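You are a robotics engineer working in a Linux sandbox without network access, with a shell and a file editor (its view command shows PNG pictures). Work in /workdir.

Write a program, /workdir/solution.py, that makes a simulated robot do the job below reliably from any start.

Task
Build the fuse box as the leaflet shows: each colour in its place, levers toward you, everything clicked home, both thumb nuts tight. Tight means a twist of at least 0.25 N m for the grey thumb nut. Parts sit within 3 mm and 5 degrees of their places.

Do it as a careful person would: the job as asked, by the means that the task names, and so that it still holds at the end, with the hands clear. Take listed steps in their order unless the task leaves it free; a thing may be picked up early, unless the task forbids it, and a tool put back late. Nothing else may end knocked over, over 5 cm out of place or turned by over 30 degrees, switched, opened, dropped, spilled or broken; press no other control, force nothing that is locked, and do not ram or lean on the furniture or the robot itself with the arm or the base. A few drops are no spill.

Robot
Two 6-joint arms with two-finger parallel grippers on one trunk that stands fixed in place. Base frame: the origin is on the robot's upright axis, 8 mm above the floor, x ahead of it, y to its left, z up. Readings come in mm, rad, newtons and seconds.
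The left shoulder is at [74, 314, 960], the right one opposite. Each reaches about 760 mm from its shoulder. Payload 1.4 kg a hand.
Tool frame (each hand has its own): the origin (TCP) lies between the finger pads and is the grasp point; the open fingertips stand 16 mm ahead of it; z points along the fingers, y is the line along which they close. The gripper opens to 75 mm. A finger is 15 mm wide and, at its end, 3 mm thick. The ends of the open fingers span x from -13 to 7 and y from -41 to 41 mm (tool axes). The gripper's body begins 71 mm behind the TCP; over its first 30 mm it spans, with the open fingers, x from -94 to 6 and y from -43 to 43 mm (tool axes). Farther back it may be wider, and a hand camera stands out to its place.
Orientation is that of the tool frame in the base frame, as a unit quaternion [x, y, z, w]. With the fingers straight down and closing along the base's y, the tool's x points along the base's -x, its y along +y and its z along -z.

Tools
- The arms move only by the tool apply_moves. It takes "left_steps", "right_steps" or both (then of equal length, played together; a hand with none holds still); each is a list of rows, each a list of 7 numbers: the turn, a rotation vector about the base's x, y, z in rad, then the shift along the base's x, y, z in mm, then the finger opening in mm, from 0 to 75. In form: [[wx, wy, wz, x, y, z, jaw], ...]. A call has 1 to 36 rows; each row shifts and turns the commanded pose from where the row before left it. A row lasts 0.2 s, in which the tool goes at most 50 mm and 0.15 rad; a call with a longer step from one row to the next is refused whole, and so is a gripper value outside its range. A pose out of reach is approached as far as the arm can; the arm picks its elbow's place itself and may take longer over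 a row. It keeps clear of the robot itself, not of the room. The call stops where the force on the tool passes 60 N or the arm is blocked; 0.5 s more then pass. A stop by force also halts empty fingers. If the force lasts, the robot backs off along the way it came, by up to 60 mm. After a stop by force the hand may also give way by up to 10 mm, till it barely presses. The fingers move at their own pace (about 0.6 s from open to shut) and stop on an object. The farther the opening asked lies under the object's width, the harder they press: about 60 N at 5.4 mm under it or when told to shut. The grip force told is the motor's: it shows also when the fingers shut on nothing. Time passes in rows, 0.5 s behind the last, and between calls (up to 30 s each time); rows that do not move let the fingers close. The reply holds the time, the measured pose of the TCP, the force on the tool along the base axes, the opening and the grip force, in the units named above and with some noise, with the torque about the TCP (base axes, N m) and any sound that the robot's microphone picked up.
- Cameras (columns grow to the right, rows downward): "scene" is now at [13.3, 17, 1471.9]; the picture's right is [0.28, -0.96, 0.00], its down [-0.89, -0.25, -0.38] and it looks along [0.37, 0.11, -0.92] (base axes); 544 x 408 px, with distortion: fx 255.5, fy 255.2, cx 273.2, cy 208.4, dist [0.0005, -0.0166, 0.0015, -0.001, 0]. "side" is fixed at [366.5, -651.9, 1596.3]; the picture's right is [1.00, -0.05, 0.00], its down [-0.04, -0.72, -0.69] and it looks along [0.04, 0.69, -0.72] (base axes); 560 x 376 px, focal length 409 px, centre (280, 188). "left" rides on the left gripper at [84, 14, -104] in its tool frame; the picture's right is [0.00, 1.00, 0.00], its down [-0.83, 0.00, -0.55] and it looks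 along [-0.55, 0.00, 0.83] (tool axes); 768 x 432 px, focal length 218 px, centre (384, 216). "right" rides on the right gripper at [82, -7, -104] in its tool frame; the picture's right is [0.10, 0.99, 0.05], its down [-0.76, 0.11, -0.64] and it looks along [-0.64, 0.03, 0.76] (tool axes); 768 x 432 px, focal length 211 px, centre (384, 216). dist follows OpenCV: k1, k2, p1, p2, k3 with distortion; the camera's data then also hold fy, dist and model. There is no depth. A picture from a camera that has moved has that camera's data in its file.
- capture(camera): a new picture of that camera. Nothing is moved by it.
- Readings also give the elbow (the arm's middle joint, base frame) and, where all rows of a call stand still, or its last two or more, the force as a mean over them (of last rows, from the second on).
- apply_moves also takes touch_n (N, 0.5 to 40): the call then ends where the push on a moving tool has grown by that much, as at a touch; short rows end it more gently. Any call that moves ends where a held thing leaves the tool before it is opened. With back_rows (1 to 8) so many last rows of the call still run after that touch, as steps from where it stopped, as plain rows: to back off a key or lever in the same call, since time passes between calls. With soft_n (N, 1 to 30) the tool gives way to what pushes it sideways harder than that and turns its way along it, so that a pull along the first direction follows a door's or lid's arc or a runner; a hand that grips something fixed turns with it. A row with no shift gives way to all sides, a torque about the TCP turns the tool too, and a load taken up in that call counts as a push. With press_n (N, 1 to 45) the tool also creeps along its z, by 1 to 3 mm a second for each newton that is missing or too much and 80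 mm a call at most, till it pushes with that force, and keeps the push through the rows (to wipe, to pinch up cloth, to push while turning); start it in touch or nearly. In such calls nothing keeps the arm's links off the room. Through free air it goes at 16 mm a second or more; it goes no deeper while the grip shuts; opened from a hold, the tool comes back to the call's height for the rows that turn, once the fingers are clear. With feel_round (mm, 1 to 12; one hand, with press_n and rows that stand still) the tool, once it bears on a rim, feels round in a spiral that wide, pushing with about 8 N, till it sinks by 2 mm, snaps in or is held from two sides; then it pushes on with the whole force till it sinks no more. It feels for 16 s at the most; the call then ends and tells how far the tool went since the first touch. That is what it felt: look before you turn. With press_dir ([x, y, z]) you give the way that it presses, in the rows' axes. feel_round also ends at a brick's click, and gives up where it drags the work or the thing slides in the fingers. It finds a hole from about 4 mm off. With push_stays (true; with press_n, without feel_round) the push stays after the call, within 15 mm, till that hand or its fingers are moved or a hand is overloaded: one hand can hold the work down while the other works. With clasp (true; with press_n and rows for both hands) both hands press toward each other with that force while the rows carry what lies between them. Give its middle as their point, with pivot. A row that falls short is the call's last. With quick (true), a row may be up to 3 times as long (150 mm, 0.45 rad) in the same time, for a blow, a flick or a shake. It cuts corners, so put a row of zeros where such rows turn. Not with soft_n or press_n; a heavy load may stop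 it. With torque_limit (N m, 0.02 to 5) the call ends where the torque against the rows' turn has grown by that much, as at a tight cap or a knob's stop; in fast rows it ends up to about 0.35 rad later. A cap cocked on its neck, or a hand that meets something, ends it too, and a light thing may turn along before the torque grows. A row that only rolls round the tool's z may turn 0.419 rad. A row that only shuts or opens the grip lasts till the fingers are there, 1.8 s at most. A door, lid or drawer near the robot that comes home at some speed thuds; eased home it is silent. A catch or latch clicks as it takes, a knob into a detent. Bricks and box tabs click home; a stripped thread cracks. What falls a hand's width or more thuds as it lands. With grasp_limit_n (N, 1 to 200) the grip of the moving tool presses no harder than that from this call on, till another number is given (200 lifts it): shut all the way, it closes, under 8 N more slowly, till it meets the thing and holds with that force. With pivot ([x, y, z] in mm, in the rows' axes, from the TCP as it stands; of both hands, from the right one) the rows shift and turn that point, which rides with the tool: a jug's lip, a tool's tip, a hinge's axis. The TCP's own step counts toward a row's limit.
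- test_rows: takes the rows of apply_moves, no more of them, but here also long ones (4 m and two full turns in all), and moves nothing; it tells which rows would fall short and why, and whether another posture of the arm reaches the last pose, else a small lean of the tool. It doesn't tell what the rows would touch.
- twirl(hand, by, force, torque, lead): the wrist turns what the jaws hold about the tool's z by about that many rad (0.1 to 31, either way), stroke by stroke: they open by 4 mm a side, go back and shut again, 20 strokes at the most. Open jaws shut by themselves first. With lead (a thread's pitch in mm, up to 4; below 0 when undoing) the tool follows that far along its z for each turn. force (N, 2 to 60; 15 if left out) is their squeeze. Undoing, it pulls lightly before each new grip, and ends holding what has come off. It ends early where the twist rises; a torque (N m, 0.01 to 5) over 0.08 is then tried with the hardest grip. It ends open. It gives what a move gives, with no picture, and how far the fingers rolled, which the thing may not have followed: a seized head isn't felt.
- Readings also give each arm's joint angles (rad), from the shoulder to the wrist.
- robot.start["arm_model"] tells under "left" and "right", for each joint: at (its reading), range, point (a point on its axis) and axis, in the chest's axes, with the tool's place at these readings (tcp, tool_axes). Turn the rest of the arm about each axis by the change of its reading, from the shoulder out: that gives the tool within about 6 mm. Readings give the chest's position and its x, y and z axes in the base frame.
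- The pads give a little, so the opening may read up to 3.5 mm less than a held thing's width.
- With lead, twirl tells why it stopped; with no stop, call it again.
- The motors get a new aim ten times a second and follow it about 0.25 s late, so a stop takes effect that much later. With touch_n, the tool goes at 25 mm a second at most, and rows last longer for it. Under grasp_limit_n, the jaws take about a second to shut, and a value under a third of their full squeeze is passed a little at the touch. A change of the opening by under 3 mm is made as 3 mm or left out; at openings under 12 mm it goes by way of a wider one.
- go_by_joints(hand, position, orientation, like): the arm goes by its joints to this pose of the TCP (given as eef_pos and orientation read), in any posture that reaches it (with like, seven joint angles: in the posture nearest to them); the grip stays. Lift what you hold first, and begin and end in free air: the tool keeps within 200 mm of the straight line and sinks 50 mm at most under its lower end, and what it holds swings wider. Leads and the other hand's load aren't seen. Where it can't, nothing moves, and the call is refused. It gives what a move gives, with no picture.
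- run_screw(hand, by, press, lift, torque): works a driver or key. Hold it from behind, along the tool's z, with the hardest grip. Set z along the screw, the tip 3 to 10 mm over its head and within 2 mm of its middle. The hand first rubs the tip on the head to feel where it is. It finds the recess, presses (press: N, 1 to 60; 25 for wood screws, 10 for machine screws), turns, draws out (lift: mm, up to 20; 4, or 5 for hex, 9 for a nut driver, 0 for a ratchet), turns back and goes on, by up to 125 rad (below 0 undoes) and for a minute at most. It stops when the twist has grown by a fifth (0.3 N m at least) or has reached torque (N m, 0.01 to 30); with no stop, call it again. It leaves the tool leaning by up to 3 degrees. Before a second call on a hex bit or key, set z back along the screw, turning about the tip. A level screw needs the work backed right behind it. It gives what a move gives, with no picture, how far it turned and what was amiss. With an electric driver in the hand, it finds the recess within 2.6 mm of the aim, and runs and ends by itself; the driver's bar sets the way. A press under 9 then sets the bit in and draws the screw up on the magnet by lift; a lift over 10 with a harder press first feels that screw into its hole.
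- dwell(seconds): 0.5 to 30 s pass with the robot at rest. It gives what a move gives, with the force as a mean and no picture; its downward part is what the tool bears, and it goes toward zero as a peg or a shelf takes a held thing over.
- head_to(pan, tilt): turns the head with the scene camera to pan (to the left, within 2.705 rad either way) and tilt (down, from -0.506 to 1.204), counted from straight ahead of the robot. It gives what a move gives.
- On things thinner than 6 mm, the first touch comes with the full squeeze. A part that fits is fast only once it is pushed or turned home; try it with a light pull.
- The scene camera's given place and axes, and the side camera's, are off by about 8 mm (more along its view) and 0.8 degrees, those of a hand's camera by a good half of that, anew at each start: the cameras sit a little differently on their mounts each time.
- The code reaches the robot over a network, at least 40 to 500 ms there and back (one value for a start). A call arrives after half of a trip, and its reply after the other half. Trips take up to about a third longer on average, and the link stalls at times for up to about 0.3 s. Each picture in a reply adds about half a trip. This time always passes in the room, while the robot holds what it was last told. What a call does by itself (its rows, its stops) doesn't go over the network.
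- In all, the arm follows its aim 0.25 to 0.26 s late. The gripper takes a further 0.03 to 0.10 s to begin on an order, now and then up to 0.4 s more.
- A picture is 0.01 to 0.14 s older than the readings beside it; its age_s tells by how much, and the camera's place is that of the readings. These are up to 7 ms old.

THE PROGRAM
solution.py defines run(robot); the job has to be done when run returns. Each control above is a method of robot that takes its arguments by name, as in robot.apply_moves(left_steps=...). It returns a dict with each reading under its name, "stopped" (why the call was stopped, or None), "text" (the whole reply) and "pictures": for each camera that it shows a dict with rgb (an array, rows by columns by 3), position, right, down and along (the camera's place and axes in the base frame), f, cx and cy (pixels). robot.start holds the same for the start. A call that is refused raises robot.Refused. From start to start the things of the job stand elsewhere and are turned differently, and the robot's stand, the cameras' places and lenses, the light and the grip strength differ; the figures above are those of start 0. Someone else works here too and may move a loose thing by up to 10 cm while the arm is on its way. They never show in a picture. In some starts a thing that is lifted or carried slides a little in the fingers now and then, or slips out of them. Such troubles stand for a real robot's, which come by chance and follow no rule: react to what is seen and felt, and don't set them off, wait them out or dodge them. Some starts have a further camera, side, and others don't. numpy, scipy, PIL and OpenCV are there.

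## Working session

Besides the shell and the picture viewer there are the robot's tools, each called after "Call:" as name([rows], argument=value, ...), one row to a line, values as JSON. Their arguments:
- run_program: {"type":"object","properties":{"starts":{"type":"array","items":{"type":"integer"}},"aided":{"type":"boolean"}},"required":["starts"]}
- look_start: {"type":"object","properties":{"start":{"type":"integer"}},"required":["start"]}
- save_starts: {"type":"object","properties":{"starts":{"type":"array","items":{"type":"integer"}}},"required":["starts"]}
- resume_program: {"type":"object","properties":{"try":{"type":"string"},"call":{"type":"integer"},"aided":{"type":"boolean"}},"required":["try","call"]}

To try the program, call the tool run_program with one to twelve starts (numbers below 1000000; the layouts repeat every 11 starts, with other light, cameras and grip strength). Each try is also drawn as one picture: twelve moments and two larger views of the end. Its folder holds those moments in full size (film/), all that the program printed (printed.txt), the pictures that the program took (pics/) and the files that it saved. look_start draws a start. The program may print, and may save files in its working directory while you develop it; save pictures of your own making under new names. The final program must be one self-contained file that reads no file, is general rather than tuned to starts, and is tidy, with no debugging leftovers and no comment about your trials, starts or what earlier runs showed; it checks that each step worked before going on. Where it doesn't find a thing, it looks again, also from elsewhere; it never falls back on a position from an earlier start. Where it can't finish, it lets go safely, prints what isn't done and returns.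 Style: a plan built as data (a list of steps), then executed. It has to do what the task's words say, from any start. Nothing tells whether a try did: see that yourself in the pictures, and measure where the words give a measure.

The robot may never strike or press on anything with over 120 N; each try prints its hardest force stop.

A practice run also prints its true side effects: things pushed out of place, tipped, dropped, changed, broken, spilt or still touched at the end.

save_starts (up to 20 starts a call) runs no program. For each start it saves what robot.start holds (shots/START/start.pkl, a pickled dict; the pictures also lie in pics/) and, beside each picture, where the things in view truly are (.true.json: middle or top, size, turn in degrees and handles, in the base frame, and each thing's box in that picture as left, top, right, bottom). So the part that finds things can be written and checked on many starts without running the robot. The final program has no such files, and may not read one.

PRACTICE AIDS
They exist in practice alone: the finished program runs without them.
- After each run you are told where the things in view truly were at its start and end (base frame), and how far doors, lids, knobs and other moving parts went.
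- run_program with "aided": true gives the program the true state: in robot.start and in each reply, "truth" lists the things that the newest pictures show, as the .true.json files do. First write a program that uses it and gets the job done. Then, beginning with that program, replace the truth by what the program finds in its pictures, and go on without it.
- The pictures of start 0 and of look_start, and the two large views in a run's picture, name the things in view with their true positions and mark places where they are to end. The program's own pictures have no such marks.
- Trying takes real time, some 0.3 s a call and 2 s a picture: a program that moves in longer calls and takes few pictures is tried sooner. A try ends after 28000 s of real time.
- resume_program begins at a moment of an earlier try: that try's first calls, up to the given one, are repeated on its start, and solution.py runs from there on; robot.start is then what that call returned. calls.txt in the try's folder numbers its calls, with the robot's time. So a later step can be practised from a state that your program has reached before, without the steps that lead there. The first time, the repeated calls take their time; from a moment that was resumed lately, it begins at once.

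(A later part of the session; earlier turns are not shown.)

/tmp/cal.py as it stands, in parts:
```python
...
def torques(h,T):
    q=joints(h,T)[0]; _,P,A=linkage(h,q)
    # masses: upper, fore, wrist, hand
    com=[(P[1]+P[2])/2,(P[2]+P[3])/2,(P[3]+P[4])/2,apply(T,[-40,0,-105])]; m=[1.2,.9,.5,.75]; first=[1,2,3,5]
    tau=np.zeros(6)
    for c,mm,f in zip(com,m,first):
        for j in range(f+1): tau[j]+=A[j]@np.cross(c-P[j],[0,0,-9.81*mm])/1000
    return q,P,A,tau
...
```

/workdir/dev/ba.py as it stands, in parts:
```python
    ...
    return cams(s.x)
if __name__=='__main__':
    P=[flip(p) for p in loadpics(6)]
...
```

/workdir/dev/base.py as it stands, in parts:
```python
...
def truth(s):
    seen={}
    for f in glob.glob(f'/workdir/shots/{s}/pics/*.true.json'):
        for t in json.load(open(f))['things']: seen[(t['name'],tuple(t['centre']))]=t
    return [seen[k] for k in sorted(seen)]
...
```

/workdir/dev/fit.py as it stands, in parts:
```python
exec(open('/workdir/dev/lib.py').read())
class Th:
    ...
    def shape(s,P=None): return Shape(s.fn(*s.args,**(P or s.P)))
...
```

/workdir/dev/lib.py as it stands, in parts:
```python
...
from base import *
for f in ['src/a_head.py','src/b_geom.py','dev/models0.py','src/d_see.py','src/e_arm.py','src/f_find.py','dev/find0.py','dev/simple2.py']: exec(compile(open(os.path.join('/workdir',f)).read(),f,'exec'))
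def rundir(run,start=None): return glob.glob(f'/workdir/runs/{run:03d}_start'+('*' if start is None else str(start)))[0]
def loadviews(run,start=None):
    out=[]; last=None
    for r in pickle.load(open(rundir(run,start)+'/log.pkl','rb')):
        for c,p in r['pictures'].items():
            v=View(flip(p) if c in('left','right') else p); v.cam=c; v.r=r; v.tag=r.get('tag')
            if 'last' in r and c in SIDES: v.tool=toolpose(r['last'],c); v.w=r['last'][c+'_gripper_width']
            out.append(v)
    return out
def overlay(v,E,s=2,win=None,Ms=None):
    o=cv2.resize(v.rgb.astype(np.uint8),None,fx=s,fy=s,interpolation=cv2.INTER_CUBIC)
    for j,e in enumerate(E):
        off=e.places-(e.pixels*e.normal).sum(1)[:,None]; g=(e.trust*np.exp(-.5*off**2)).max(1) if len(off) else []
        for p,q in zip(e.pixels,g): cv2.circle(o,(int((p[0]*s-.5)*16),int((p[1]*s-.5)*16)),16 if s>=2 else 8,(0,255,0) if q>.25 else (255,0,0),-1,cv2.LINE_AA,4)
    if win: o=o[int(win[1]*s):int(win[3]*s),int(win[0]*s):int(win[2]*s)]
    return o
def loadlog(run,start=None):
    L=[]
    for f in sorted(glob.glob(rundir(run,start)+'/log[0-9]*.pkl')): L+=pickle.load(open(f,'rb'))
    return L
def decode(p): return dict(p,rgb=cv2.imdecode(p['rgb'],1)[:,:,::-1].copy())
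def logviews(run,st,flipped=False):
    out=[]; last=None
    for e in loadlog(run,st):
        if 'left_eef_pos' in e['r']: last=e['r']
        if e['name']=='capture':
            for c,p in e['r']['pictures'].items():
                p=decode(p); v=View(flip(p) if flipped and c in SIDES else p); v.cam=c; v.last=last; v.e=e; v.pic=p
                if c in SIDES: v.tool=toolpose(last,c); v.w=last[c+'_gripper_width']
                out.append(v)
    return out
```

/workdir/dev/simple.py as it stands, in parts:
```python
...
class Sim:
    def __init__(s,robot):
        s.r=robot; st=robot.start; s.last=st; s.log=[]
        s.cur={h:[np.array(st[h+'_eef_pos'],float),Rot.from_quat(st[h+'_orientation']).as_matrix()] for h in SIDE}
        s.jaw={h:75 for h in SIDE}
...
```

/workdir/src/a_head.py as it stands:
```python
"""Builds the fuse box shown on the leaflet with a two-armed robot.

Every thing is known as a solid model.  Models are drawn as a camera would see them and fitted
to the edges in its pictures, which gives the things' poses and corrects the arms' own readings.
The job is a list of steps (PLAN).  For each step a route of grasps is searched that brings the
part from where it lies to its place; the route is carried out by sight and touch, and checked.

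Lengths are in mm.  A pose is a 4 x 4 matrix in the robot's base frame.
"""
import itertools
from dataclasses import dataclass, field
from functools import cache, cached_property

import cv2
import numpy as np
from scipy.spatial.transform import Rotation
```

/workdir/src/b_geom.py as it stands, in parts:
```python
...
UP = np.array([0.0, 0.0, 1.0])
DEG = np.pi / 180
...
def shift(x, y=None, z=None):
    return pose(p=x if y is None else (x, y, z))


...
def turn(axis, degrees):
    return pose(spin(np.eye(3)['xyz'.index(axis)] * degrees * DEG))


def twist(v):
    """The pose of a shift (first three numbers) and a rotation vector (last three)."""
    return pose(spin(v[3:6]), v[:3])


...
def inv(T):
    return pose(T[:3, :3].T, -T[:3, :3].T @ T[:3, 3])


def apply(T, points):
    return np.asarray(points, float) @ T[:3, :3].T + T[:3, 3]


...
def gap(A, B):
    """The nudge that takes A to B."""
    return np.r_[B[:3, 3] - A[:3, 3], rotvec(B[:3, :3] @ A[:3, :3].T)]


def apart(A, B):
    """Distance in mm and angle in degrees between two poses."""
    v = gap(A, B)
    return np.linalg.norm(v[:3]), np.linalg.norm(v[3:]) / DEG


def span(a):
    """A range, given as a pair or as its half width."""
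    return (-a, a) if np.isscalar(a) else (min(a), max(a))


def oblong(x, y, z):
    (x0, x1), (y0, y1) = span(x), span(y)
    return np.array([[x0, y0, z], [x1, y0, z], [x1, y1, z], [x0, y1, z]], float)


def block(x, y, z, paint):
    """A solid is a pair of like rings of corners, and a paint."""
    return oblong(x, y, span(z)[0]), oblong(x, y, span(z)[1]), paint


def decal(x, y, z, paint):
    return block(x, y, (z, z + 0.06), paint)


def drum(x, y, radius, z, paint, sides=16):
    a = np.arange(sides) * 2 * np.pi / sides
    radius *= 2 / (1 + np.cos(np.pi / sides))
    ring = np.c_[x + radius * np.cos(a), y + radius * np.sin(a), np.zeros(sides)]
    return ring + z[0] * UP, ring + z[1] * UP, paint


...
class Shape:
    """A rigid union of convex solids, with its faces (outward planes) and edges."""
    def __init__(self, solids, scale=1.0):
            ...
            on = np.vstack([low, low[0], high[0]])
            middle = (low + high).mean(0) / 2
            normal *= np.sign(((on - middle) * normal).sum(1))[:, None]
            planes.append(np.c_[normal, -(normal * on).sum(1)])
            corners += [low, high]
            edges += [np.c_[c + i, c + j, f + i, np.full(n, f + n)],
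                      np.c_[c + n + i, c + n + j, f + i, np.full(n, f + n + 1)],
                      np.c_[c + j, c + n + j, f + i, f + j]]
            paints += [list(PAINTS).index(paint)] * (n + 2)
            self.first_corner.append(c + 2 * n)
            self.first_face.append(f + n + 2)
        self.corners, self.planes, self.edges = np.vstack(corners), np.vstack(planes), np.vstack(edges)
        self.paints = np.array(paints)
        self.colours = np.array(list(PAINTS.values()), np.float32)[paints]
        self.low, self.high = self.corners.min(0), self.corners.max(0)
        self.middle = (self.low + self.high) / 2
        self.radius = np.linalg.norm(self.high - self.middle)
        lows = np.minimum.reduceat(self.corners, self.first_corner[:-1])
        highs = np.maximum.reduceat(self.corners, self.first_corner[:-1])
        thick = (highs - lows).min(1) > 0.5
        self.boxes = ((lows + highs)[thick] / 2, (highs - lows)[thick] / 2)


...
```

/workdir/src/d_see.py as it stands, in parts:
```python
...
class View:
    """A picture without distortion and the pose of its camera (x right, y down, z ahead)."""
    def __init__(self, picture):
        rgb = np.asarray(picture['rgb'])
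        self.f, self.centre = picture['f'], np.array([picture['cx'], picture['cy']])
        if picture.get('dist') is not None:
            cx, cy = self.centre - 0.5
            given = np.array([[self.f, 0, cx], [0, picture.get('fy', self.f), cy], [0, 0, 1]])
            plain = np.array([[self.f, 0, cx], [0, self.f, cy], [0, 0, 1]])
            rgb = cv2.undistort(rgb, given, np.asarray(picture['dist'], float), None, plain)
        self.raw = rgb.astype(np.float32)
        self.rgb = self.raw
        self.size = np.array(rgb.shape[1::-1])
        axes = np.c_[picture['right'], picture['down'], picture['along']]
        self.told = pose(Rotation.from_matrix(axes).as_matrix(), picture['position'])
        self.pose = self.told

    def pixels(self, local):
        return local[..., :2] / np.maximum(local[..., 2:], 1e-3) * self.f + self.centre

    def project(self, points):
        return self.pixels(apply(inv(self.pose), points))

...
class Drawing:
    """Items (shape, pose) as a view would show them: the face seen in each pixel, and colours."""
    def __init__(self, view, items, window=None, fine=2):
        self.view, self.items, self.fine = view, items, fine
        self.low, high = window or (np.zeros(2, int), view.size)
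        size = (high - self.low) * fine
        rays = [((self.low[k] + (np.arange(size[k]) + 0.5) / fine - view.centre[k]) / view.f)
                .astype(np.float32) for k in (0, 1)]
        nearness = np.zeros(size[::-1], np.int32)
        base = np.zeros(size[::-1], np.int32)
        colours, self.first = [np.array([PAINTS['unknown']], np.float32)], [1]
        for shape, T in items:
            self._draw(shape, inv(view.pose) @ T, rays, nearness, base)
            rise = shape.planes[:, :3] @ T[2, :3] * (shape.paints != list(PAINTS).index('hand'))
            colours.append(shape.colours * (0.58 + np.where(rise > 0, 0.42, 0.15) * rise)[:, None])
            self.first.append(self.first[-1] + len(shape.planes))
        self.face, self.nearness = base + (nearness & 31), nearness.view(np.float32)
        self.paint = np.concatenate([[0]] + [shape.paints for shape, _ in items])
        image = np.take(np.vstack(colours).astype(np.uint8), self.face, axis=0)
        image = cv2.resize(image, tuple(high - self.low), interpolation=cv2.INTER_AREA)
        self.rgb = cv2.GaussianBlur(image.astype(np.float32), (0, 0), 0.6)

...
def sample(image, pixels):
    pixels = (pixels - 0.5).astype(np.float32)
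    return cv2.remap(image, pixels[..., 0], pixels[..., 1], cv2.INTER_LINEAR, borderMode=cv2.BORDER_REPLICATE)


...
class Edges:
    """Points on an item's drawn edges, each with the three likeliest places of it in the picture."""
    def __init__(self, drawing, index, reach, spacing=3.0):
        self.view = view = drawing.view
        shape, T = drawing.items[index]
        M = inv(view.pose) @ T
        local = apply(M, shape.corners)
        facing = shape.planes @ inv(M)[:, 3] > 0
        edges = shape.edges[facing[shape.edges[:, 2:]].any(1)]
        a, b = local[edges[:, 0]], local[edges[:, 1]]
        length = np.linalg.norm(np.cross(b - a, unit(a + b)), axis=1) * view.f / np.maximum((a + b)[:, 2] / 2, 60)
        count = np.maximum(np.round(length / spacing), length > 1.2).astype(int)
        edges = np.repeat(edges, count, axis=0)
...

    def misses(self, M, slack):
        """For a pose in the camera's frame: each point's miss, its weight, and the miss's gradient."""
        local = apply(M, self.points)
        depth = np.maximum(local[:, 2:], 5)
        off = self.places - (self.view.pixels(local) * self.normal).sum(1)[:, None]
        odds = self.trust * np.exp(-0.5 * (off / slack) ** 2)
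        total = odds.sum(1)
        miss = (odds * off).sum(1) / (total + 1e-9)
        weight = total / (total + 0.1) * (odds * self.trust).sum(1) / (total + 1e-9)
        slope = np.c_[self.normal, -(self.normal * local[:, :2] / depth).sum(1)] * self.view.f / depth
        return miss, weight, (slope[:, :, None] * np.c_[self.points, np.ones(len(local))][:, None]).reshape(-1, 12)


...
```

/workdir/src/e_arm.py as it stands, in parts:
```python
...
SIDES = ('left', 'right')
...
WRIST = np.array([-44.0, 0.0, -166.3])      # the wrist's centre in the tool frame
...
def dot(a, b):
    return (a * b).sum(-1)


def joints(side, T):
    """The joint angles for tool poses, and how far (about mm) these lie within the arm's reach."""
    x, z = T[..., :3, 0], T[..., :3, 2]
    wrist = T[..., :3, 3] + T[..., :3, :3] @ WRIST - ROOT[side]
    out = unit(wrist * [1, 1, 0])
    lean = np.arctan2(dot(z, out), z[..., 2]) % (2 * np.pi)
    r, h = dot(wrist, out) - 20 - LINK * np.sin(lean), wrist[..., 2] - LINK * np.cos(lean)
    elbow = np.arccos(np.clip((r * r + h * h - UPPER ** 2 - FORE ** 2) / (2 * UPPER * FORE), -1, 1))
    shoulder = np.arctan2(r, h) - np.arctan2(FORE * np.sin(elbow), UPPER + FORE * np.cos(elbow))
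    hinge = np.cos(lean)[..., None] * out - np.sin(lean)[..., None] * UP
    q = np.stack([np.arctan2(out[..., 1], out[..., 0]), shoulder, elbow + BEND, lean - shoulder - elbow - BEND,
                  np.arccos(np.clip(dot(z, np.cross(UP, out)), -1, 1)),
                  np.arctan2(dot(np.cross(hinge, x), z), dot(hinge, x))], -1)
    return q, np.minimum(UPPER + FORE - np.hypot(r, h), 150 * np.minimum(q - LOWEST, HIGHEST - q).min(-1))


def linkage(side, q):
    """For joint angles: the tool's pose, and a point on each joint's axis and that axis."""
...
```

View /workdir/v/b.png

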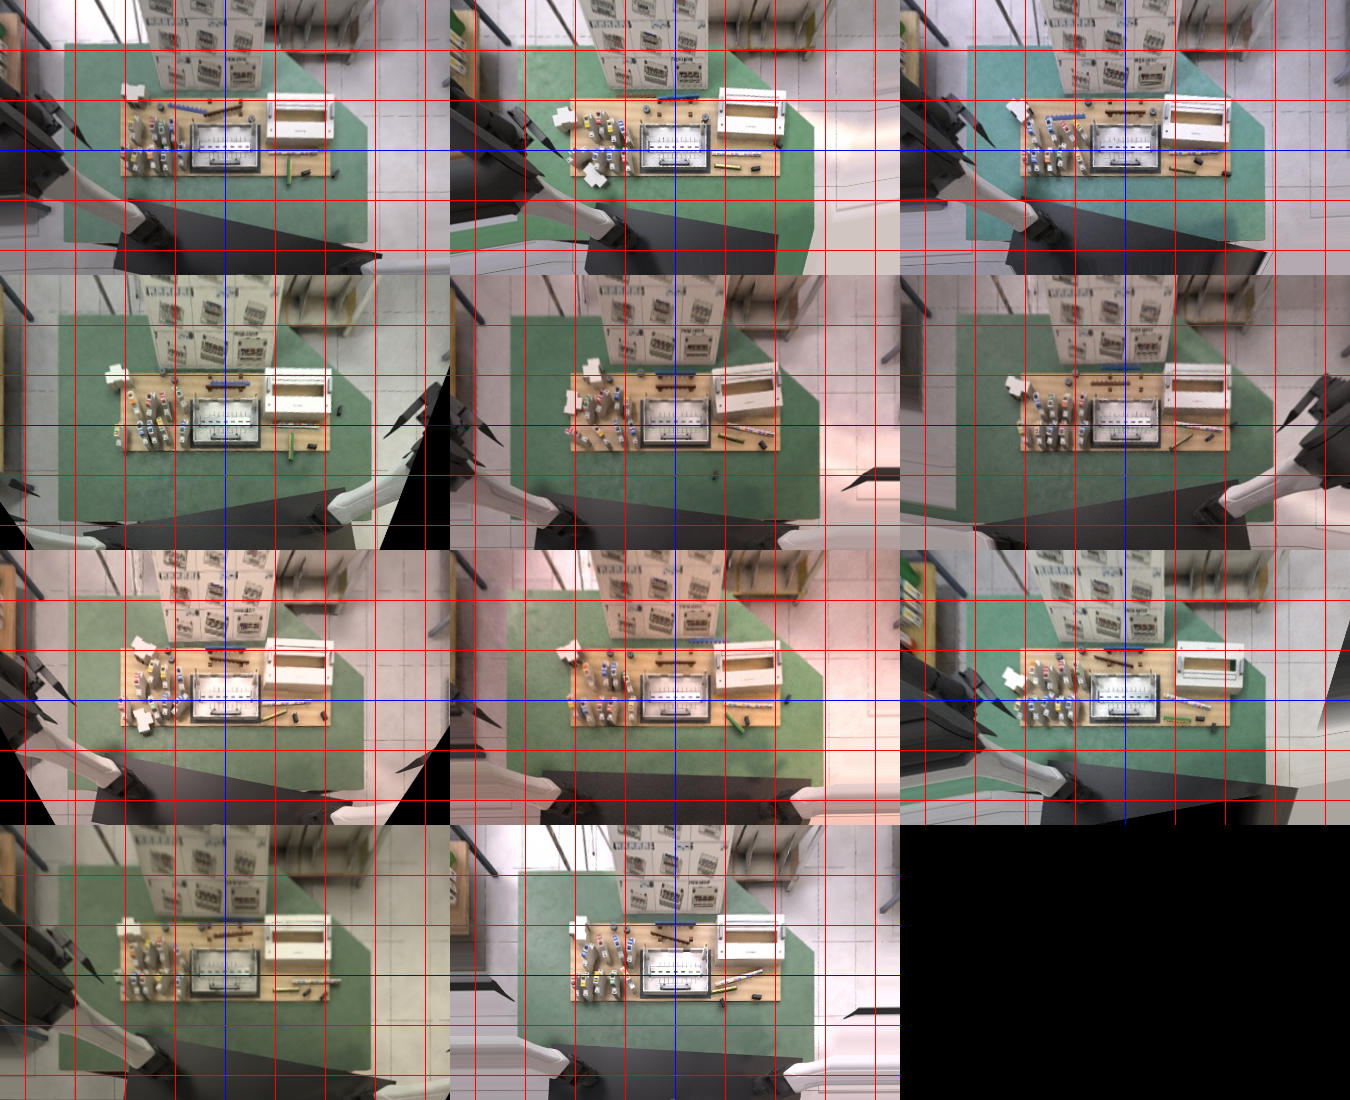

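```bash
cd /workdir && python - <<'E'
import pickle,numpy as np
np.set_printoptions(precision=3,suppress=True)
C=pickle.load(open('dev/cal2.pkl','rb'))[1]
X=np.array([c[2][7:].reshape(2,4,6) for c in C.values()]).reshape(-1,4,6)
print(np.degrees(X[:,2]).mean(0),np.degrees(X[:,2]).std(0)); print(np.degrees(X[:,0]).mean(0),np.degrees(X[:,0]).std(0)); print(np.degrees(X[:,3]).mean(0),np.degrees(X[:,3]).std(0))
E
cat > src/c_models.py <<'E'


# --------------------------------------------------------------------------------------------
# Models.  Each part is given as it stands in the finished box: x to the right, y away, z up.
# --------------------------------------------------------------------------------------------

PAINTS = dict(
    unknown=(140, 140, 140), white=(232, 230, 226), table=(108, 148, 118), wood=(212, 180, 140),
    oak=(150, 112, 78), mat=(70, 75, 84), steel=(180, 184, 196), grey=(158, 161, 168),
    slate=(122, 126, 134), ink=(80, 80, 82), black=(48, 48, 51), hand=(75, 75, 76),
    brass=(200, 172, 90), copper=(200, 135, 92), brown=(118, 75, 52), red=(190, 68, 68),
    blue=(75, 110, 195), yellow=(230, 200, 85), green=(70, 148, 82), orange=(235, 140, 68))
PAINT = {name: number for number, name in enumerate(PAINTS)}

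ROW = ['red', 'blue', 'yellow', 'blue', 'red', 'yellow', 'blue', 'green', 'orange']
PITCH = 17.4
BOARD_X, BOARD_Y, BOARD_Z, TABLE_Z = 415.2, (-106, 202.2), -2.8, -11.1
STUD_X, STUD_Y, STUD_TOP = 108.3, 55.6, 78.3
EARTH_Y = -61.0


def table_model():
    outline = np.array([[-640, -360, 0], [565, -360, 0], [565, 85, 0], [190, 420, 0], [-640, 420, 0]], float)
    return [(outline - 30 * UP, outline + TABLE_Z * UP, 'table'),
            (oblong((-290, 200), (240, 400), TABLE_Z), oblong((-290, 200), (300, 400), 300), 'unknown')]


def board_model():
    holders = [block((k * 53.5, k * 68.2), (y + j * 1.9, y + j * 5.3), (BOARD_Z, 7.9), 'oak')
               for k in (-1, 1) for j in (-1, 1) for y in (133.5, 183.6)]
    return [block(BOARD_X, BOARD_Y, (TABLE_Z, BOARD_Z), 'wood'), block(139.9, 96.1, (BOARD_Z, -1.8), 'mat')] + holders


def base_model():
    walls = (5, 22.3)
    solids = [block(123.79, 81.89, (-1.8, 5), 'white'), block(123.8, (-81.9, -78), walls, 'white'),
              block(29.4, (78, 81.9), walls, 'white'), block(96.4, 16.8, (10.4, 11.4), 'steel'),
              block(53.7, (EARTH_Y - 5.9, EARTH_Y + 5.9), (5, 17), 'grey')]
    for k in (-1, 1):
        solids += [block((k * 119.9, k * 123.8), 78, walls, 'white'),
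                   block((k * 57.5, k * 123.8), (78, 81.9), walls, 'white'),
                   block((k * 96.4, k * 103.5), 18.7, (5, 25.7), 'grey'),
                   block((k * 53.7, k * 58), (EARTH_Y - 7.4, EARTH_Y + 7.4), (5, 25.6), 'grey'),
                   drum(k * STUD_X, STUD_Y, 6.7, (5, 62.3), 'white'),
                   drum(k * STUD_X, STUD_Y, 2.3, (62.3, STUD_TOP), 'brass', 8)]
        solids += [block((k * 38.9, k * 47.9), (EARTH_Y + j * 6.4, EARTH_Y + j * 8.8), (5, 21.8), 'grey')
                   for j in (-1, 1)]
        solids += [decal((x - 0.63, x + 0.63), (k * 24.8, k * 40.9), 7.2, 'ink') for x in np.arange(-3.5, 5) * PITCH]
    return solids + [decal((x - 7.5, x + 7.5), 2.7, 11.4, 'black') for x in np.arange(-3, 4) * 28.95]


def housing(half, colour, pocket):
    """The body that all devices on the rail share; `pocket` is where the busbars' teeth go in."""
    solids = [block(half, 43.5, (5.2, 42.6), 'white'), block(half, 21.6, (42.6, 64), 'white'),
              decal(half, (3, 21.6), 64, colour), block(half, (21.6, 21.66), (56.4, 64), colour)]
    for k in (-1, 1):
        solids.append(block(half, (k * 17.3, k * 43.5), (0, 5.2), 'white'))
        if pocket is not None:
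            solids.append(decal((pocket - 3.8, pocket + 3.8), (k * 37.6, k * 40.5), 42.6, 'black'))
    return solids


def breaker_model(colour, lever_top):
    return housing(8.35, colour, None if colour == 'orange' else 0) + [
        decal(6.3, (-16.3, -2), 64, 'black'), block(5.4, (-15, -9), (64, lever_top), colour)]


def switch_model():
    return housing(17, 'black', PITCH / 2) + [
        decal((-15, -2.4), (-16.3, -2), 64, 'black'), block((-14.1, -3.3), (-15, -9), (64, 71.3), 'black')]


def busbar_model(colour):
    teeth = [block((x - 2.7, x + 2.7), 0.65, (-8, 0), 'copper') for x in np.arange(-4, 5) * PITCH]
    return [block(77.9, 2.75, (0, 10.5), colour)] + teeth


def earth_model():
    return [block(53, 5.5, (0, 10.7), 'green'), block(48.4, 3.9, (10.7, 15), 'brass')]


def grommet_model():
    return [block(13.7, 2.9, (0, 16.1), 'black')] + [block(17.2, (k * 2.9, k * 5.6), (0, 16.2), 'black')
                                                     for k in (-1, 1)]


def strip_model():
    fields = [(-5.5, -3.5, 'ink')] + [(i - 3.5, i - 2.5, colour) for i, colour in enumerate(ROW)]
    return [block(95.7, 7.7, (0, 9.8), 'white')] + [
        decal((a * PITCH + 1.1, b * PITCH - 1.1), (1.3, 6.6), 9.8, colour) for a, b, colour in fields]


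def nut_model():
    return [drum(0, 0, 13, (6.3, 17), 'slate'), drum(0, 0, 8, (0, 6.3), 'slate', 12),
            drum(0, 0, 2.6, (17, 17.06), 'black', 8)]


def cover_model():
    solids, top, rim = [], (40, 42.9), (42.9, 45.7)
    for k in (-1, 1):
        solids += [block(124, (k * 21.8, k * 81.9), top, 'white'), block((k * 95.7, k * 124), 21.8, top, 'white'),
                   block(124, (k * 79, k * 81.9), (0, 40), 'white'), block((k * 121, k * 124), 79, (0, 40), 'white'),
                   block((k * 109.2, k * 119.5), (-38.1, 12.7), (42.9, 57), 'grey'),
                   block(98.8, (-46.6 + k * 8, -46.6 + k * 10.8), rim, 'white'),
                   block((k * 96, k * 98.8), (-54.6, -38.6), rim, 'white'),
                   drum(k * STUD_X, STUD_Y, 3.9, (42.9, 42.96), 'ink', 8)]
    return solids


def fingers_model(opening, levels):
    """The fingers between some of their cross sections, which are counted from the tip."""
    sections = [(14.8, (-5.9, 5.8), 0.1, 2.4), (1.8, (-17.5, 7.6), 0.15, 3.4), (-16, (-32.4, 7.6), 1, 7.2),
                (-40, (-51.5, 8.4), 1.9, 16.5), (-64, (-76, 8.4), 3, 25)]
    rings = {k: [oblong(x, (k * (opening / 2 + inner), k * (opening / 2 + outer)), z)
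                 for z, x, inner, outer in sections] for k in (-1, 1)}
    return [(ring[i + 1], ring[i], 'hand') for ring in rings.values() for i in levels]


def palm_model(opening):
    return fingers_model(opening, [3]) + [block((-94, 8), 45, (-92, -62), 'hand'),
                                          drum(-44, 0, 29, (-195, -92), 'hand')]
E
python - <<'E'
import re
s=open('/workdir/src/b_geom.py').read()
s=s.replace("[list(PAINTS).index(paint)]","[PAINT[paint]]").replace("        self.colours = np.array(list(PAINTS.values()), np.float32)[paints]\n","")
s=s.replace('''def span(a):''','''def screws(T):
    """Turns a small twist in T's own axes into a motion of all space: (shift of the origin, turn)."""
    R = T[:3, :3]
    return np.block([[R, np.cross(T[:3, 3], R.T).T], [0 * R, R]])


def span(a):''')
open('/workdir/src/b_geom.py','w').write(s)
s=open('/workdir/src/f_find.py').read()
s=re.sub(r"list\(PAINTS\)\.index\(([^)]*)\)",r"PAINT[\1]",s)
open('/workdir/src/f_find.py','w').write(s)
s=open('/workdir/src/d_see.py').read()
s=re.sub(r"list\(PAINTS\)\.index\(([^)]*)\)",r"PAINT[\1]",s)
s=s.replace("colours, self.first = [np.array([PAINTS['unknown']], np.float32)], [1]","colours, self.first = [view.palette[:1]], [1]")
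s=s.replace("colours.append(shape.colours * (0.58","colours.append(view.palette[shape.paints] * (0.58")
s=s.replace("""        self.raw = rgb.astype(np.float32)
        self.rgb = self.raw
""","""        self.rgb = rgb.astype(np.float32)
        self.palette = np.array(list(PAINTS.values()), np.float32)
""")
a=s.index("    def misses(self")
s=s[:a]+'''    def misses(self, T, slack):
        """For a pose of the item: each point's miss, its weight, and its gradient by a twist of the item."""
        M = inv(self.view.pose) @ T
        local = apply(M, self.points)
        depth = np.maximum(local[:, 2:], 5)
        off = self.places - (self.view.pixels(local) * self.normal).sum(1)[:, None]
        odds = self.trust * np.exp(-0.5 * (off / slack) ** 2)
        total = odds.sum(1)
        miss = (odds * off).sum(1) / (total + 1e-9)
        weight = (odds * self.trust).sum(1) / (total + 0.1)
        slope = np.c_[self.normal, -(self.normal * local[:, :2] / depth).sum(1)] * self.view.f / depth @ M[:3, :3]
        return miss, weight, np.c_[slope, np.cross(self.points, slope)]


EDGE_NOISE = 1.2    # px; wide, because neighbouring points of an edge err together


def adjust(edge_sets, poses, expected, covariance):
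    """Twists the poses so that the edges (a list for each pose) fall on their places.

    The twists are a priori as expected, within the covariance.  Returns them, the information
    that the pictures hold on them, and for each pose the share of its edges that were found.
    """
    x, prior = np.zeros(6 * len(poses)), np.linalg.inv(covariance)
    for stage in (1, 0.85, 0.7, 0.55, 0.4, 0.2, 0, 0):
        information, pull, support = np.zeros_like(prior), np.zeros_like(x), np.zeros(len(poses))
        for i, (sets, T) in enumerate(zip(edge_sets, poses)):
            own = slice(6 * i, 6 * i + 6)
            for edges in sets:
                miss, weight, slope = edges.misses(T @ twist(x[own]), 0.7 * (0.85 * edges.reach) ** stage)
                information[own, own] += slope.T @ (slope * weight[:, None]) / EDGE_NOISE ** 2
                pull[own] += slope.T @ (weight * miss) / EDGE_NOISE ** 2
                support[i] += weight.sum() / (sum(len(e.points) for e in sets) + 5)
        x = x + np.linalg.solve(information + prior, pull - prior @ (x - expected))
    return x, information, support
'''
s=s.replace("        self.view = view = drawing.view\n","        self.view, self.reach = drawing.view, reach\n        view = drawing.view\n")
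open('/workdir/src/d_see.py','w').write(s)
E
cat >> src/e_arm.py <<'E'


def loads(side, T):
    """At a tool pose: each joint's screw (as columns), and the torque of the arm's weight on it in N m."""
    _, points, axes = linkage(side, joints(side, T)[0])
    masses = [(1.2, 1, points[1:3].mean(0)), (0.9, 2, points[2:4].mean(0)), (0.5, 3, points[3:5].mean(0)),
              (0.75, 5, apply(T, [-40, 0, -105]))]
    torque = sum(dot(axes, np.cross(centre - points, -UP)) * kg * 0.00981 * (np.arange(6) <= last)
                 for kg, last, centre in masses)
    return np.c_[np.cross(points, axes), axes].T, torque, points
E
```

```text
[ 0.     0.08  -0.032  0.313  0.134  0.006] [0.    0.039 0.091 0.094 0.346 0.08 ]
[ 0.477 -0.596  0.414  0.935  0.435 -0.887] [1.55  0.74  0.538 2.259 1.471 2.069]
[-0.    -0.     0.     0.042  0.078  0.155] [0.    0.    0.    0.043 0.053 0.141]
```

```bash
cd /workdir && python - <<'E'
s=open('src/e_arm.py').read()
s=s[:s.index("def loads")]+'''def torques(side, q):
    """About the torque of the arm's own weight on each joint, in N m."""
    T, points, axes = linkage(side, q)
    masses = [(1.2, 1, points[1:3].mean(0)), (0.9, 2, points[2:4].mean(0)), (0.5, 3, points[3:5].mean(0)),
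              (0.75, 5, apply(T, [-40, 0, -105]))]
    return sum(dot(axes, np.cross(centre - points, -UP)) * kg * 0.00981 * (np.arange(6) <= last)
               for kg, last, centre in masses)
'''
s=s.replace("def joints(side, T):","def joints(side, T, bends=0):").replace("dot(hinge, x))], -1)\n","dot(hinge, x))], -1) - bends\n")
open('src/e_arm.py','w').write(s)
E
cat > src/g_world.py <<'E'


# --------------------------------------------------------------------------------------------
# What is where: one Kalman filter over the arms' errors and the poses of all things
# --------------------------------------------------------------------------------------------

STATES = 1 + 6 * 32     # the kit's scale, then blocks of six numbers


def spread(mm, degrees, level=1.0):
    """Six standard deviations.  A small `level` is for a thing that stays flat on what bears it."""
    return np.array([mm, mm, mm * level, degrees * DEG * level, degrees * DEG * level, degrees * DEG])


class Frame:
    """An uncertain pose, kept relative to whatever carries it."""

    def __init__(self, slot, parent=None, rel=None):
        self.slot, self.parent, self.rel = slot, parent, rel

    @property
    def pose(self):
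        return self.parent.pose @ self.rel if self.parent else self.rel

    def motion(self):
        """How each state moves this frame."""
        J = self.parent.motion() if self.parent else np.zeros((6, STATES))
        J[:, self.slot] += screws(self.pose)
        return J

    def correct(self, change):
        if self.rel is not None:
            self.rel = self.rel @ twist(change[self.slot])


class Thing(Frame):
    """A frame with a shape.  `shown` edge points were looked for last, and the share `support` found."""

    def __init__(self, slot, kind, shape):
        super().__init__(slot)
        self.kind, self.shape, self.shown, self.support = kind, shape, 0, 0.0

    @property
    def centre(self):
        return apply(self.pose, self.shape.middle)

    @property
    def seen(self):
        return self.shown >= 12 and self.support >= 0.2


class Arm:
    """An arm whose joints truly stand off their readings, by an offset and by sagging."""

    def __init__(self, slot, side):
        self.slot, self.side = slot, side
        self.errors = np.r_[np.zeros(6), 0, 0.08, 0, 0.32, 0.15, 0] * DEG
        self.q = self.pose = self.screws = None

    def bends(self, q):
        return self.errors[:6] + self.errors[6:] * torques(self.side, q)

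    def read(self, q):
        self.q = q
        self.pose, points, axes = linkage(self.side, q + self.bends(q))
        self.screws = np.c_[np.cross(points, axes), axes].T

    def motion(self):
        J = np.zeros((6, STATES))
        J[:, self.slot] = np.c_[self.screws, self.screws * torques(self.side, self.q)]
        return J

    def correct(self, change):
        self.errors = self.errors + change[self.slot]
        self.read(self.q)


class Hand(Frame):
    """The true tool frame of an arm, with its camera and its fingers."""

    def __init__(self, world, side, start):
        super().__init__(world.claim(), Arm(world.claim(12), side), np.eye(4))
        self.side, self.arm, self.width = side, self.parent, None
        self.mount = inv(reading_pose(start, side)) @ View(start['pictures'][side]).told
        self.camera = Frame(world.claim(), self, self.mount)
        self.fingers = Thing(world.claim(), 'fingers', None)
        self.fingers.parent, self.fingers.rel = self, np.eye(4)
        self.gain, self.palette = np.ones(3, np.float32), np.array(list(PAINTS.values()), np.float32)
        self.read(start)
        self.looked_from = self.arm.q

    def read(self, reading):
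        self.arm.read(joints(self.side, reading_pose(reading, self.side))[0])
        self.open_to(reading[self.side + '_gripper_width'])

    def open_to(self, width):
        if self.width is None or abs(width - self.width) > 0.05:
            self.width = width
            self.fingers.shape, self.palm = Shape(fingers_model(width, range(3))), Shape(palm_model(width))

    def reach(self, T):
        """The joint readings that put the tool truly at these poses, and the margin of reach."""
        T = T @ inv(self.rel)
        q = joints(self.side, T, self.arm.bends(self.arm.q))[0] if T.ndim == 2 else self.arm.q
        return joints(self.side, T, self.arm.bends(q))

    def items(self):
        return [(self.fingers.shape, self.pose), (self.palm, self.pose)]


def reading_pose(reading, side):
    return pose(Rotation.from_quat(reading[side + '_orientation']).as_matrix(), reading[side + '_eef_pos'])


class World:
    def __init__(self, start):
        self.scale, self.cov, self.claimed = 1.0, np.zeros((STATES, STATES)), 1
        self.hands = {side: Hand(self, side, start) for side in SIDES}
        self.table = Shape(table_model())
        self.things = [Thing(self.claim(), name, Shape(kind.solids))
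                       for name, kind in KINDS.items() for _ in range(kind.count)]
        self.board, self.base, *self.parts = self.things

    def claim(self, count=6):
        self.claimed += count
        return slice(self.claimed - count, self.claimed)

    def doubt(self):
        """Keeps the estimates of the arms, the board and the base, but trusts them no more than at first."""
        deviations = np.zeros(STATES)
        deviations[0] = 0.03
        for hand in self.hands.values():
            deviations[hand.arm.slot] = np.array([2, 1, 1, 2.5, 2, 2.5, 0, 0.04, 0.08, 0.1, 0.3, 0]) * DEG
            deviations[hand.camera.slot] = spread(3.5, 0.5)
        deviations[self.board.slot] = spread(20, 3) * [1, 1, 0.6, 0.01, 0.01, 1]
        deviations[self.base.slot] = spread(1.5, 1, 0.05)
        self.cov = np.diag(deviations ** 2)

    def known(self):
        return [thing for thing in self.things if thing.rel is not None]

    def items(self, without=()):
        return [(t.shape, t.pose) for t in self.known() if t not in without] + [(self.table, self.board.pose)]

    def put(self, thing, T, parent, deviations, about=None):
        """Gives a thing a new pose and carrier (T None: it is lost)."""
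        thing.parent, thing.rel = parent, T if T is None or parent is None else inv(parent.pose) @ T
        self.cov[thing.slot] = self.cov[:, thing.slot] = 0
        if T is not None:
            self.loosen(thing, deviations, about)

    def loosen(self, frame, deviations, about=None):
        """Allows for a motion along and about the axes of `about` (by default upright, at its centre)."""
        A = screws(inv(frame.pose) @ (shift(frame.centre) if about is None else about)) * deviations
        self.cov[frame.slot, frame.slot] += A @ A.T

    def relative_motion(self, frame, other):
        return screws(inv(frame.pose)) @ (frame.motion() - other.motion())

    def correct(self, change):
        for hand in self.hands.values():
            for frame in (hand.arm, hand, hand.camera):
                frame.correct(change)
        for thing in self.things:
            thing.correct(change)
        if change[0]:
            self.scale *= 1 + change[0]
            for thing in self.things:
                thing.shape = Shape(KINDS[thing.kind].solids, self.scale)

    def fix_scale(self):
        self.cov -= np.outer(self.cov[0], self.cov[0]) / self.cov[0, 0]
        self.cov[0] = self.cov[:, 0] = 0

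    def enter(self, hand, view):
        """Puts the hand where it took the view.  What is unexplained of its pose fades as it moves."""
        hand.arm.read(joints(hand.side, view.told @ inv(hand.mount))[0])
        keep = 0.95 * np.exp(-np.linalg.norm(hand.arm.q - hand.looked_from) / 0.6)
        hand.rel, hand.looked_from = twist(keep * gap(np.eye(4), hand.rel)), hand.arm.q
        self.cov[hand.slot] *= keep
        self.cov[:, hand.slot] *= keep
        self.loosen(hand, spread(0.6, 0.2) * np.sqrt(1 - keep ** 2), hand.pose @ shift(WRIST))
        view.pose, view.own = hand.camera.pose, hand.items()

    def assume(self, hand, thing, T):
        """Shifts the estimates so that the hand's camera has the thing about where T appears now."""
        J = self.relative_motion(thing, hand.camera)
        S = J @ self.cov @ J.T + np.diag(spread(3, 3, 5) ** 2)
        self.correct(self.cov @ J.T @ np.linalg.solve(S, gap(np.eye(4), inv(thing.pose) @ T)))

    def observe(self, hand, view):
        """Fits everything that the view shows to its edges, and corrects the estimates by that."""
        moved, things = np.zeros(STATES), [hand.fingers] + self.known()
        others = [(hand.palm, hand.pose), (self.table, self.board.pose)]
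        others += [item for other in self.hands.values() if other is not hand for item in other.items()]
        for limit in (12, 10, 8, 6, 4, 3):
            view.pose, others[0] = hand.camera.pose, (hand.palm, hand.pose)
            drawing = Drawing(view, [(thing.shape, thing.pose) for thing in things] + others)
            sights = {thing: self._sight(hand, thing, drawing, i, limit) for i, thing in enumerate(things)}
            used = [thing for thing in things if thing.shown >= 12]
            while used:
                J = np.vstack([sights[thing][0] for thing in used])
                S = J @ self.cov @ J.T + np.diag(np.tile(spread(0.2, 0.15) ** 2, len(used)))
                x, information, support = adjust([[sights[t][1]] for t in used], [t.pose for t in used], -J @ moved, S)
                for thing, share in zip(used, support):
                    thing.support = share
                if all(thing.seen for thing in used) or abs(x).max() > 8:
                    break
                used = [thing for thing in used if thing.seen]
            if not used:
                self.correct(-moved)
                break
            change = self.cov @ J.T @ np.linalg.solve(S, x + J @ moved) - moved
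            self.correct(change)
            moved += change
            if abs(x.reshape(-1, 6) * [1, 1, 1, 50, 50, 50]).max() < 1.2:
                break
        if used:
            gain = J.T @ information @ np.linalg.solve(np.eye(len(S)) + S @ information, J)
            self.cov -= self.cov @ (gain + gain.T) / 2 @ self.cov
        view.pose, view.own = hand.camera.pose, hand.items()

    def _sight(self, hand, thing, drawing, index, limit):
        """How the states move a thing in the picture, and its edges, sought as far off as it may be."""
        J = self.relative_motion(thing, hand.camera)
        eye = apply(inv(thing.pose), drawing.view.pose[:3, 3])
        if thing is not hand.fingers:
            J[:3, 0] = eye
        variance = np.diag(J @ self.cov @ J.T)
        doubt = np.sqrt(variance[:3].max() + variance[3:].max() * min(thing.shape.radius, 150) ** 2)
        edges = Edges(drawing, index, int(np.clip(2 + 2.5 * doubt * drawing.view.f / np.linalg.norm(eye), 3, limit)))
        thing.shown, thing.support = len(edges.points), 0.0
        return J, edges
E
cat > src/c2_kinds.py <<'E'


@dataclass
class Kind:
    solids: list
    count: int = 1
    paint: str = None
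    rests: tuple = ()


UPRIGHT = [np.eye(4)]
ON_SIDE = UPRIGHT * 2 + [turn('y', 90), turn('y', -90)]
ON_FLANK = UPRIGHT * 2 + [turn('x', 90), turn('x', -90)]
KINDS = {
    'board': Kind(board_model()), 'base': Kind(base_model()),
    'cover': Kind(cover_model(), 1, 'white', UPRIGHT),
    **{colour: Kind(breaker_model(colour, top), ROW.count(colour), colour, ON_SIDE)
       for colour, top in dict(red=70.6, blue=69.6, yellow=68.6, green=67.6, orange=66.7).items()},
    'switch': Kind(switch_model(), 1, 'white', ON_SIDE),
    'blue busbar': Kind(busbar_model('blue'), 1, 'blue', ON_FLANK),
    'brown busbar': Kind(busbar_model('brown'), 1, 'brown', ON_FLANK),
    'earth bar': Kind(earth_model(), 1, 'green', ON_FLANK),
    'grommet': Kind(grommet_model(), 2, 'black', ON_FLANK),
    'strip': Kind(strip_model(), 1, 'white', UPRIGHT),
    'nut': Kind(nut_model(), 2, 'slate', UPRIGHT),
}
E
cat >> src/f_find.py <<'E'


def from_above(view, image, z, x, y):
    """The image laid onto the level z, in steps of 3 mm."""
    X, Y = np.meshgrid(np.arange(*x, 3.0), np.arange(*y, 3.0), indexing='ij')
    return np.log(sample(image, view.project(np.dstack([X, Y, np.full(X.shape, z)]))) + 25)


def find_base(view, shapes, guess, distance, turns):
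    """The base's rough pose near a guess, by comparing top views.  Gives the likeness and the pose."""
    x, y, z = guess[:3, 3].round() + 8 * UP
    seen = from_above(view, view.rgb, z, (x - 120 - distance, x + 120 + distance),
                      (y - 150 - distance, y + 150 + distance))
    found = []
    for angle in turns:
        T = guess @ turn('z', angle)
        drawn = Drawing(view, [(shape, T) for shape in shapes], fine=1).rgb
        model = from_above(view, drawn, z, (x - 120, x + 120), (y - 150, y + 150))
        _, likeness, _, (j, i) = cv2.minMaxLoc(cv2.matchTemplate(seen, model, cv2.TM_CCOEFF_NORMED))
        found.append((likeness, shift(3 * i - distance, 3 * j - distance, 0) @ T))
    return max(found, key=lambda pair: pair[0])
E
cp dev/lib.py dev/lib_old.py
python - <<'E'
s=open('/workdir/dev/lib.py').read()
a=s.index("for f in ["); b=s.index("def rundir")
s=s[:a]+"for f in sorted(glob.glob('/workdir/src/*.py'),key=lambda f:f.replace('_',' ')): exec(compile(open(f).read(),f,'exec'))\ntoolpose=reading_pose\n"+s[b:]
a=s.index("def loadviews"); b=s.index("def overlay"); s=s[:a]+s[b:]
open('/workdir/dev/lib.py','w').write(s)
E
cat > dev/cal9.py <<'E'
exec(open('/workdir/dev/lib.py').read())
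def calib(st,verbose=False):
    S0=loadlog(9,st)[0]['r']; S0['pictures']={c:decode(p) for c,p in S0['pictures'].items()}
    W=World(S0); V=logviews(9,st); shapes=[W.base.shape,W.board.shape,W.table]
    sc,B=find_base(V[0],shapes,shift(480,50,748)@turn('z',-90),330,range(-32,33,4))
    W.put(W.board,B,None,spread(1,1)); W.put(W.base,B,W.board,spread(1,1)); V=V[1:]
    for rep in range(2):
        W.doubt(); first=set(); o=[]
        for v in V:
            h=W.hands[v.cam]; h.open_to(v.w); W.enter(h,v); t=time.time()
            if rep==0 and h not in first:
                first.add(h); sc,T=find_base(v,shapes,W.base.pose,90,range(-9,10,3)); W.assume(h,W.base,T)
            before=inv(W.base.pose)@h.camera.pose
            W.observe(h,v); d=apart(before@shift(0,0,130),inv(W.base.pose)@h.camera.pose@shift(0,0,130))
            o.append(f'{W.base.support:.2f}/{W.board.support:.2f}/{h.fingers.support:.2f}:{d[0]:.1f},{d[1]:.1f}')
        if verbose or rep: print(st,rep,round(W.scale,4),W.board.pose[:3,3].round(1),round(time.time()-t,2),' '.join(o) if verbose else '',flush=True)
    W.fix_scale()
    return W,V
if __name__=='__main__':
    for st in map(int,sys.argv[1:]):
        calib(st,True); print('true scale',[t['size'][0]/248 for t in truth(st) if 'cover' in t['name']])
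E
(OMP_NUM_THREADS=1 python dev/cal9.py 4 5 > /tmp/a.txt 2>&1 &  OMP_NUM_THREADS=1 python dev/cal9.py 7 1 > /tmp/b.txt 2>&1; wait); cat /tmp/a.txt /tmp/b.txt
```

```text
4 0 0.9852 [512.4   9.8 756.2] 0.06 0.47/0.40/0.64:7.4,1.4 0.51/0.38/0.66:5.4,0.9 0.52/0.28/0.69:2.5,0.1 0.54/0.39/0.24:1.7,0.3 0.43/0.36/0.67:2.0,0.5 0.37/0.28/0.62:1.5,0.3 0.39/0.30/0.63:1.3,0.1 0.44/0.28/0.71:0.3,0.2 0.56/0.47/0.73:5.8,1.9 0.52/0.40/0.67:2.0,0.4 0.47/0.34/0.54:0.5,0.3 0.60/0.46/0.41:0.6,0.3 0.51/0.38/0.64:1.7,0.4 0.38/0.16/0.61:0.4,0.1 0.51/0.23/0.40:0.7,0.1 0.42/0.26/0.71:0.6,0.2
4 1 0.9852 [512.1   9.2 756.1] 0.06 0.48/0.40/0.64:0.8,0.2 0.47/0.34/0.63:1.6,0.2 0.52/0.29/0.69:1.7,0.2 0.54/0.39/0.24:1.7,0.3 0.44/0.37/0.66:1.7,0.4 0.39/0.28/0.61:1.2,0.2 0.40/0.30/0.63:1.2,0.1 0.48/0.27/0.71:0.3,0.1 0.57/0.48/0.73:1.9,0.2 0.48/0.38/0.63:1.5,0.3 0.46/0.34/0.54:0.3,0.2 0.60/0.45/0.41:0.6,0.3 0.51/0.38/0.63:1.1,0.3 0.40/0.17/0.61:0.1,0.1 0.50/0.23/0.41:0.6,0.1 0.41/0.26/0.70:0.6,0.2
true scale [0.9798387096774194]
5 0 0.9596 [ 477.1 -110.3  745.2] 0.06 0.39/0.27/0.69:7.2,2.4 0.49/0.43/0.60:8.0,0.3 0.48/0.29/0.59:0.6,0.2 0.49/0.41/0.53:3.3,0.5 0.39/0.40/0.65:1.5,0.3 0.41/0.27/0.58:1.6,0.2 0.49/0.33/0.65:1.3,0.3 0.45/0.32/0.64:1.2,0.2 0.36/0.35/0.51:6.6,2.3 0.41/0.35/0.50:1.2,0.4 0.44/0.38/0.40:0.6,0.4 0.45/0.36/0.39:0.9,0.2 0.38/0.38/0.52:0.6,0.2 0.00/0.29/0.43:1.0,0.1 0.00/0.20/0.32:1.0,0.2 0.32/0.32/0.50:0.4,0.1
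5 1 0.9601 [ 477.3 -109.5  744.2] 0.05 0.46/0.40/0.69:0.9,0.3 0.50/0.43/0.59:0.6,0.3 0.49/0.31/0.58:0.4,0.4 0.49/0.41/0.52:2.4,0.5 0.38/0.40/0.64:1.6,0.3 0.41/0.28/0.58:1.9,0.2 0.49/0.33/0.66:1.2,0.3 0.44/0.32/0.63:1.0,0.2 0.38/0.31/0.52:1.5,0.2 0.41/0.33/0.51:0.8,0.2 0.42/0.35/0.44:0.6,0.3 0.45/0.36/0.36:0.6,0.2 0.38/0.39/0.52:0.4,0.2 0.00/0.29/0.43:0.9,0.1 0.00/0.20/0.33:1.0,0.2 0.31/0.32/0.50:0.4,0.1
true scale [0.9556451612903226]
7 0 0.9617 [474.6  28.6 747.9] 0.06 0.51/0.47/0.72:16.0,1.4 0.45/0.46/0.68:7.8,0.9 0.50/0.46/0.66:0.6,0.4 0.53/0.45/0.48:1.6,0.2 0.43/0.42/0.70:2.0,0.4 0.42/0.35/0.65:1.7,0.2 0.51/0.43/0.66:1.6,0.2 0.47/0.38/0.71:1.0,0.1 0.49/0.48/0.65:10.3,3.8 0.51/0.45/0.66:0.5,0.5 0.46/0.50/0.56:0.6,0.4 0.53/0.48/0.65:2.4,0.4 0.53/0.48/0.70:1.6,0.5 0.54/0.38/0.54:1.5,0.2 0.53/0.33/0.57:1.0,0.2 0.48/0.38/0.61:1.2,0.1
7 1 0.9625 [474.5  29.5 748. ] 0.06 0.46/0.45/0.71:0.5,0.2 0.46/0.46/0.69:1.1,0.3 0.50/0.46/0.67:0.8,0.2 0.53/0.45/0.47:1.3,0.2 0.43/0.42/0.70:2.0,0.4 0.42/0.36/0.65:1.8,0.2 0.52/0.43/0.65:1.6,0.2 0.45/0.39/0.71:1.0,0.1 0.54/0.49/0.70:1.3,0.2 0.49/0.44/0.65:0.5,0.2 0.46/0.50/0.57:0.8,0.3 0.53/0.48/0.63:1.8,0.4 0.53/0.49/0.70:1.6,0.5 0.53/0.38/0.55:1.4,0.2 0.53/0.33/0.58:1.0,0.2 0.43/0.37/0.61:1.2,0.1
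true scale [0.9596774193548387]
1 0 1.0248 [458.5 230.  746.6] 0.06 0.45/0.49/0.72:6.7,1.8 0.45/0.50/0.61:5.0,0.6 0.50/0.45/0.65:1.7,0.3 0.53/0.45/0.34:1.8,0.5 0.43/0.38/0.73:1.0,0.5 0.00/0.37/0.62:0.8,0.3 0.47/0.43/0.63:1.1,0.2 0.47/0.41/0.73:1.2,0.2
1 1 1.0255 [458.6 229.9 746.3] 0.06 0.45/0.49/0.72:0.8,0.4 0.44/0.51/0.59:0.9,0.1 0.47/0.44/0.65:0.7,0.1 0.52/0.45/0.33:1.5,0.5 0.43/0.38/0.73:1.3,0.6 0.00/0.37/0.62:0.9,0.3 0.47/0.43/0.64:1.1,0.2 0.47/0.42/0.73:1.1,0.2
true scale [1.0241935483870968]
```

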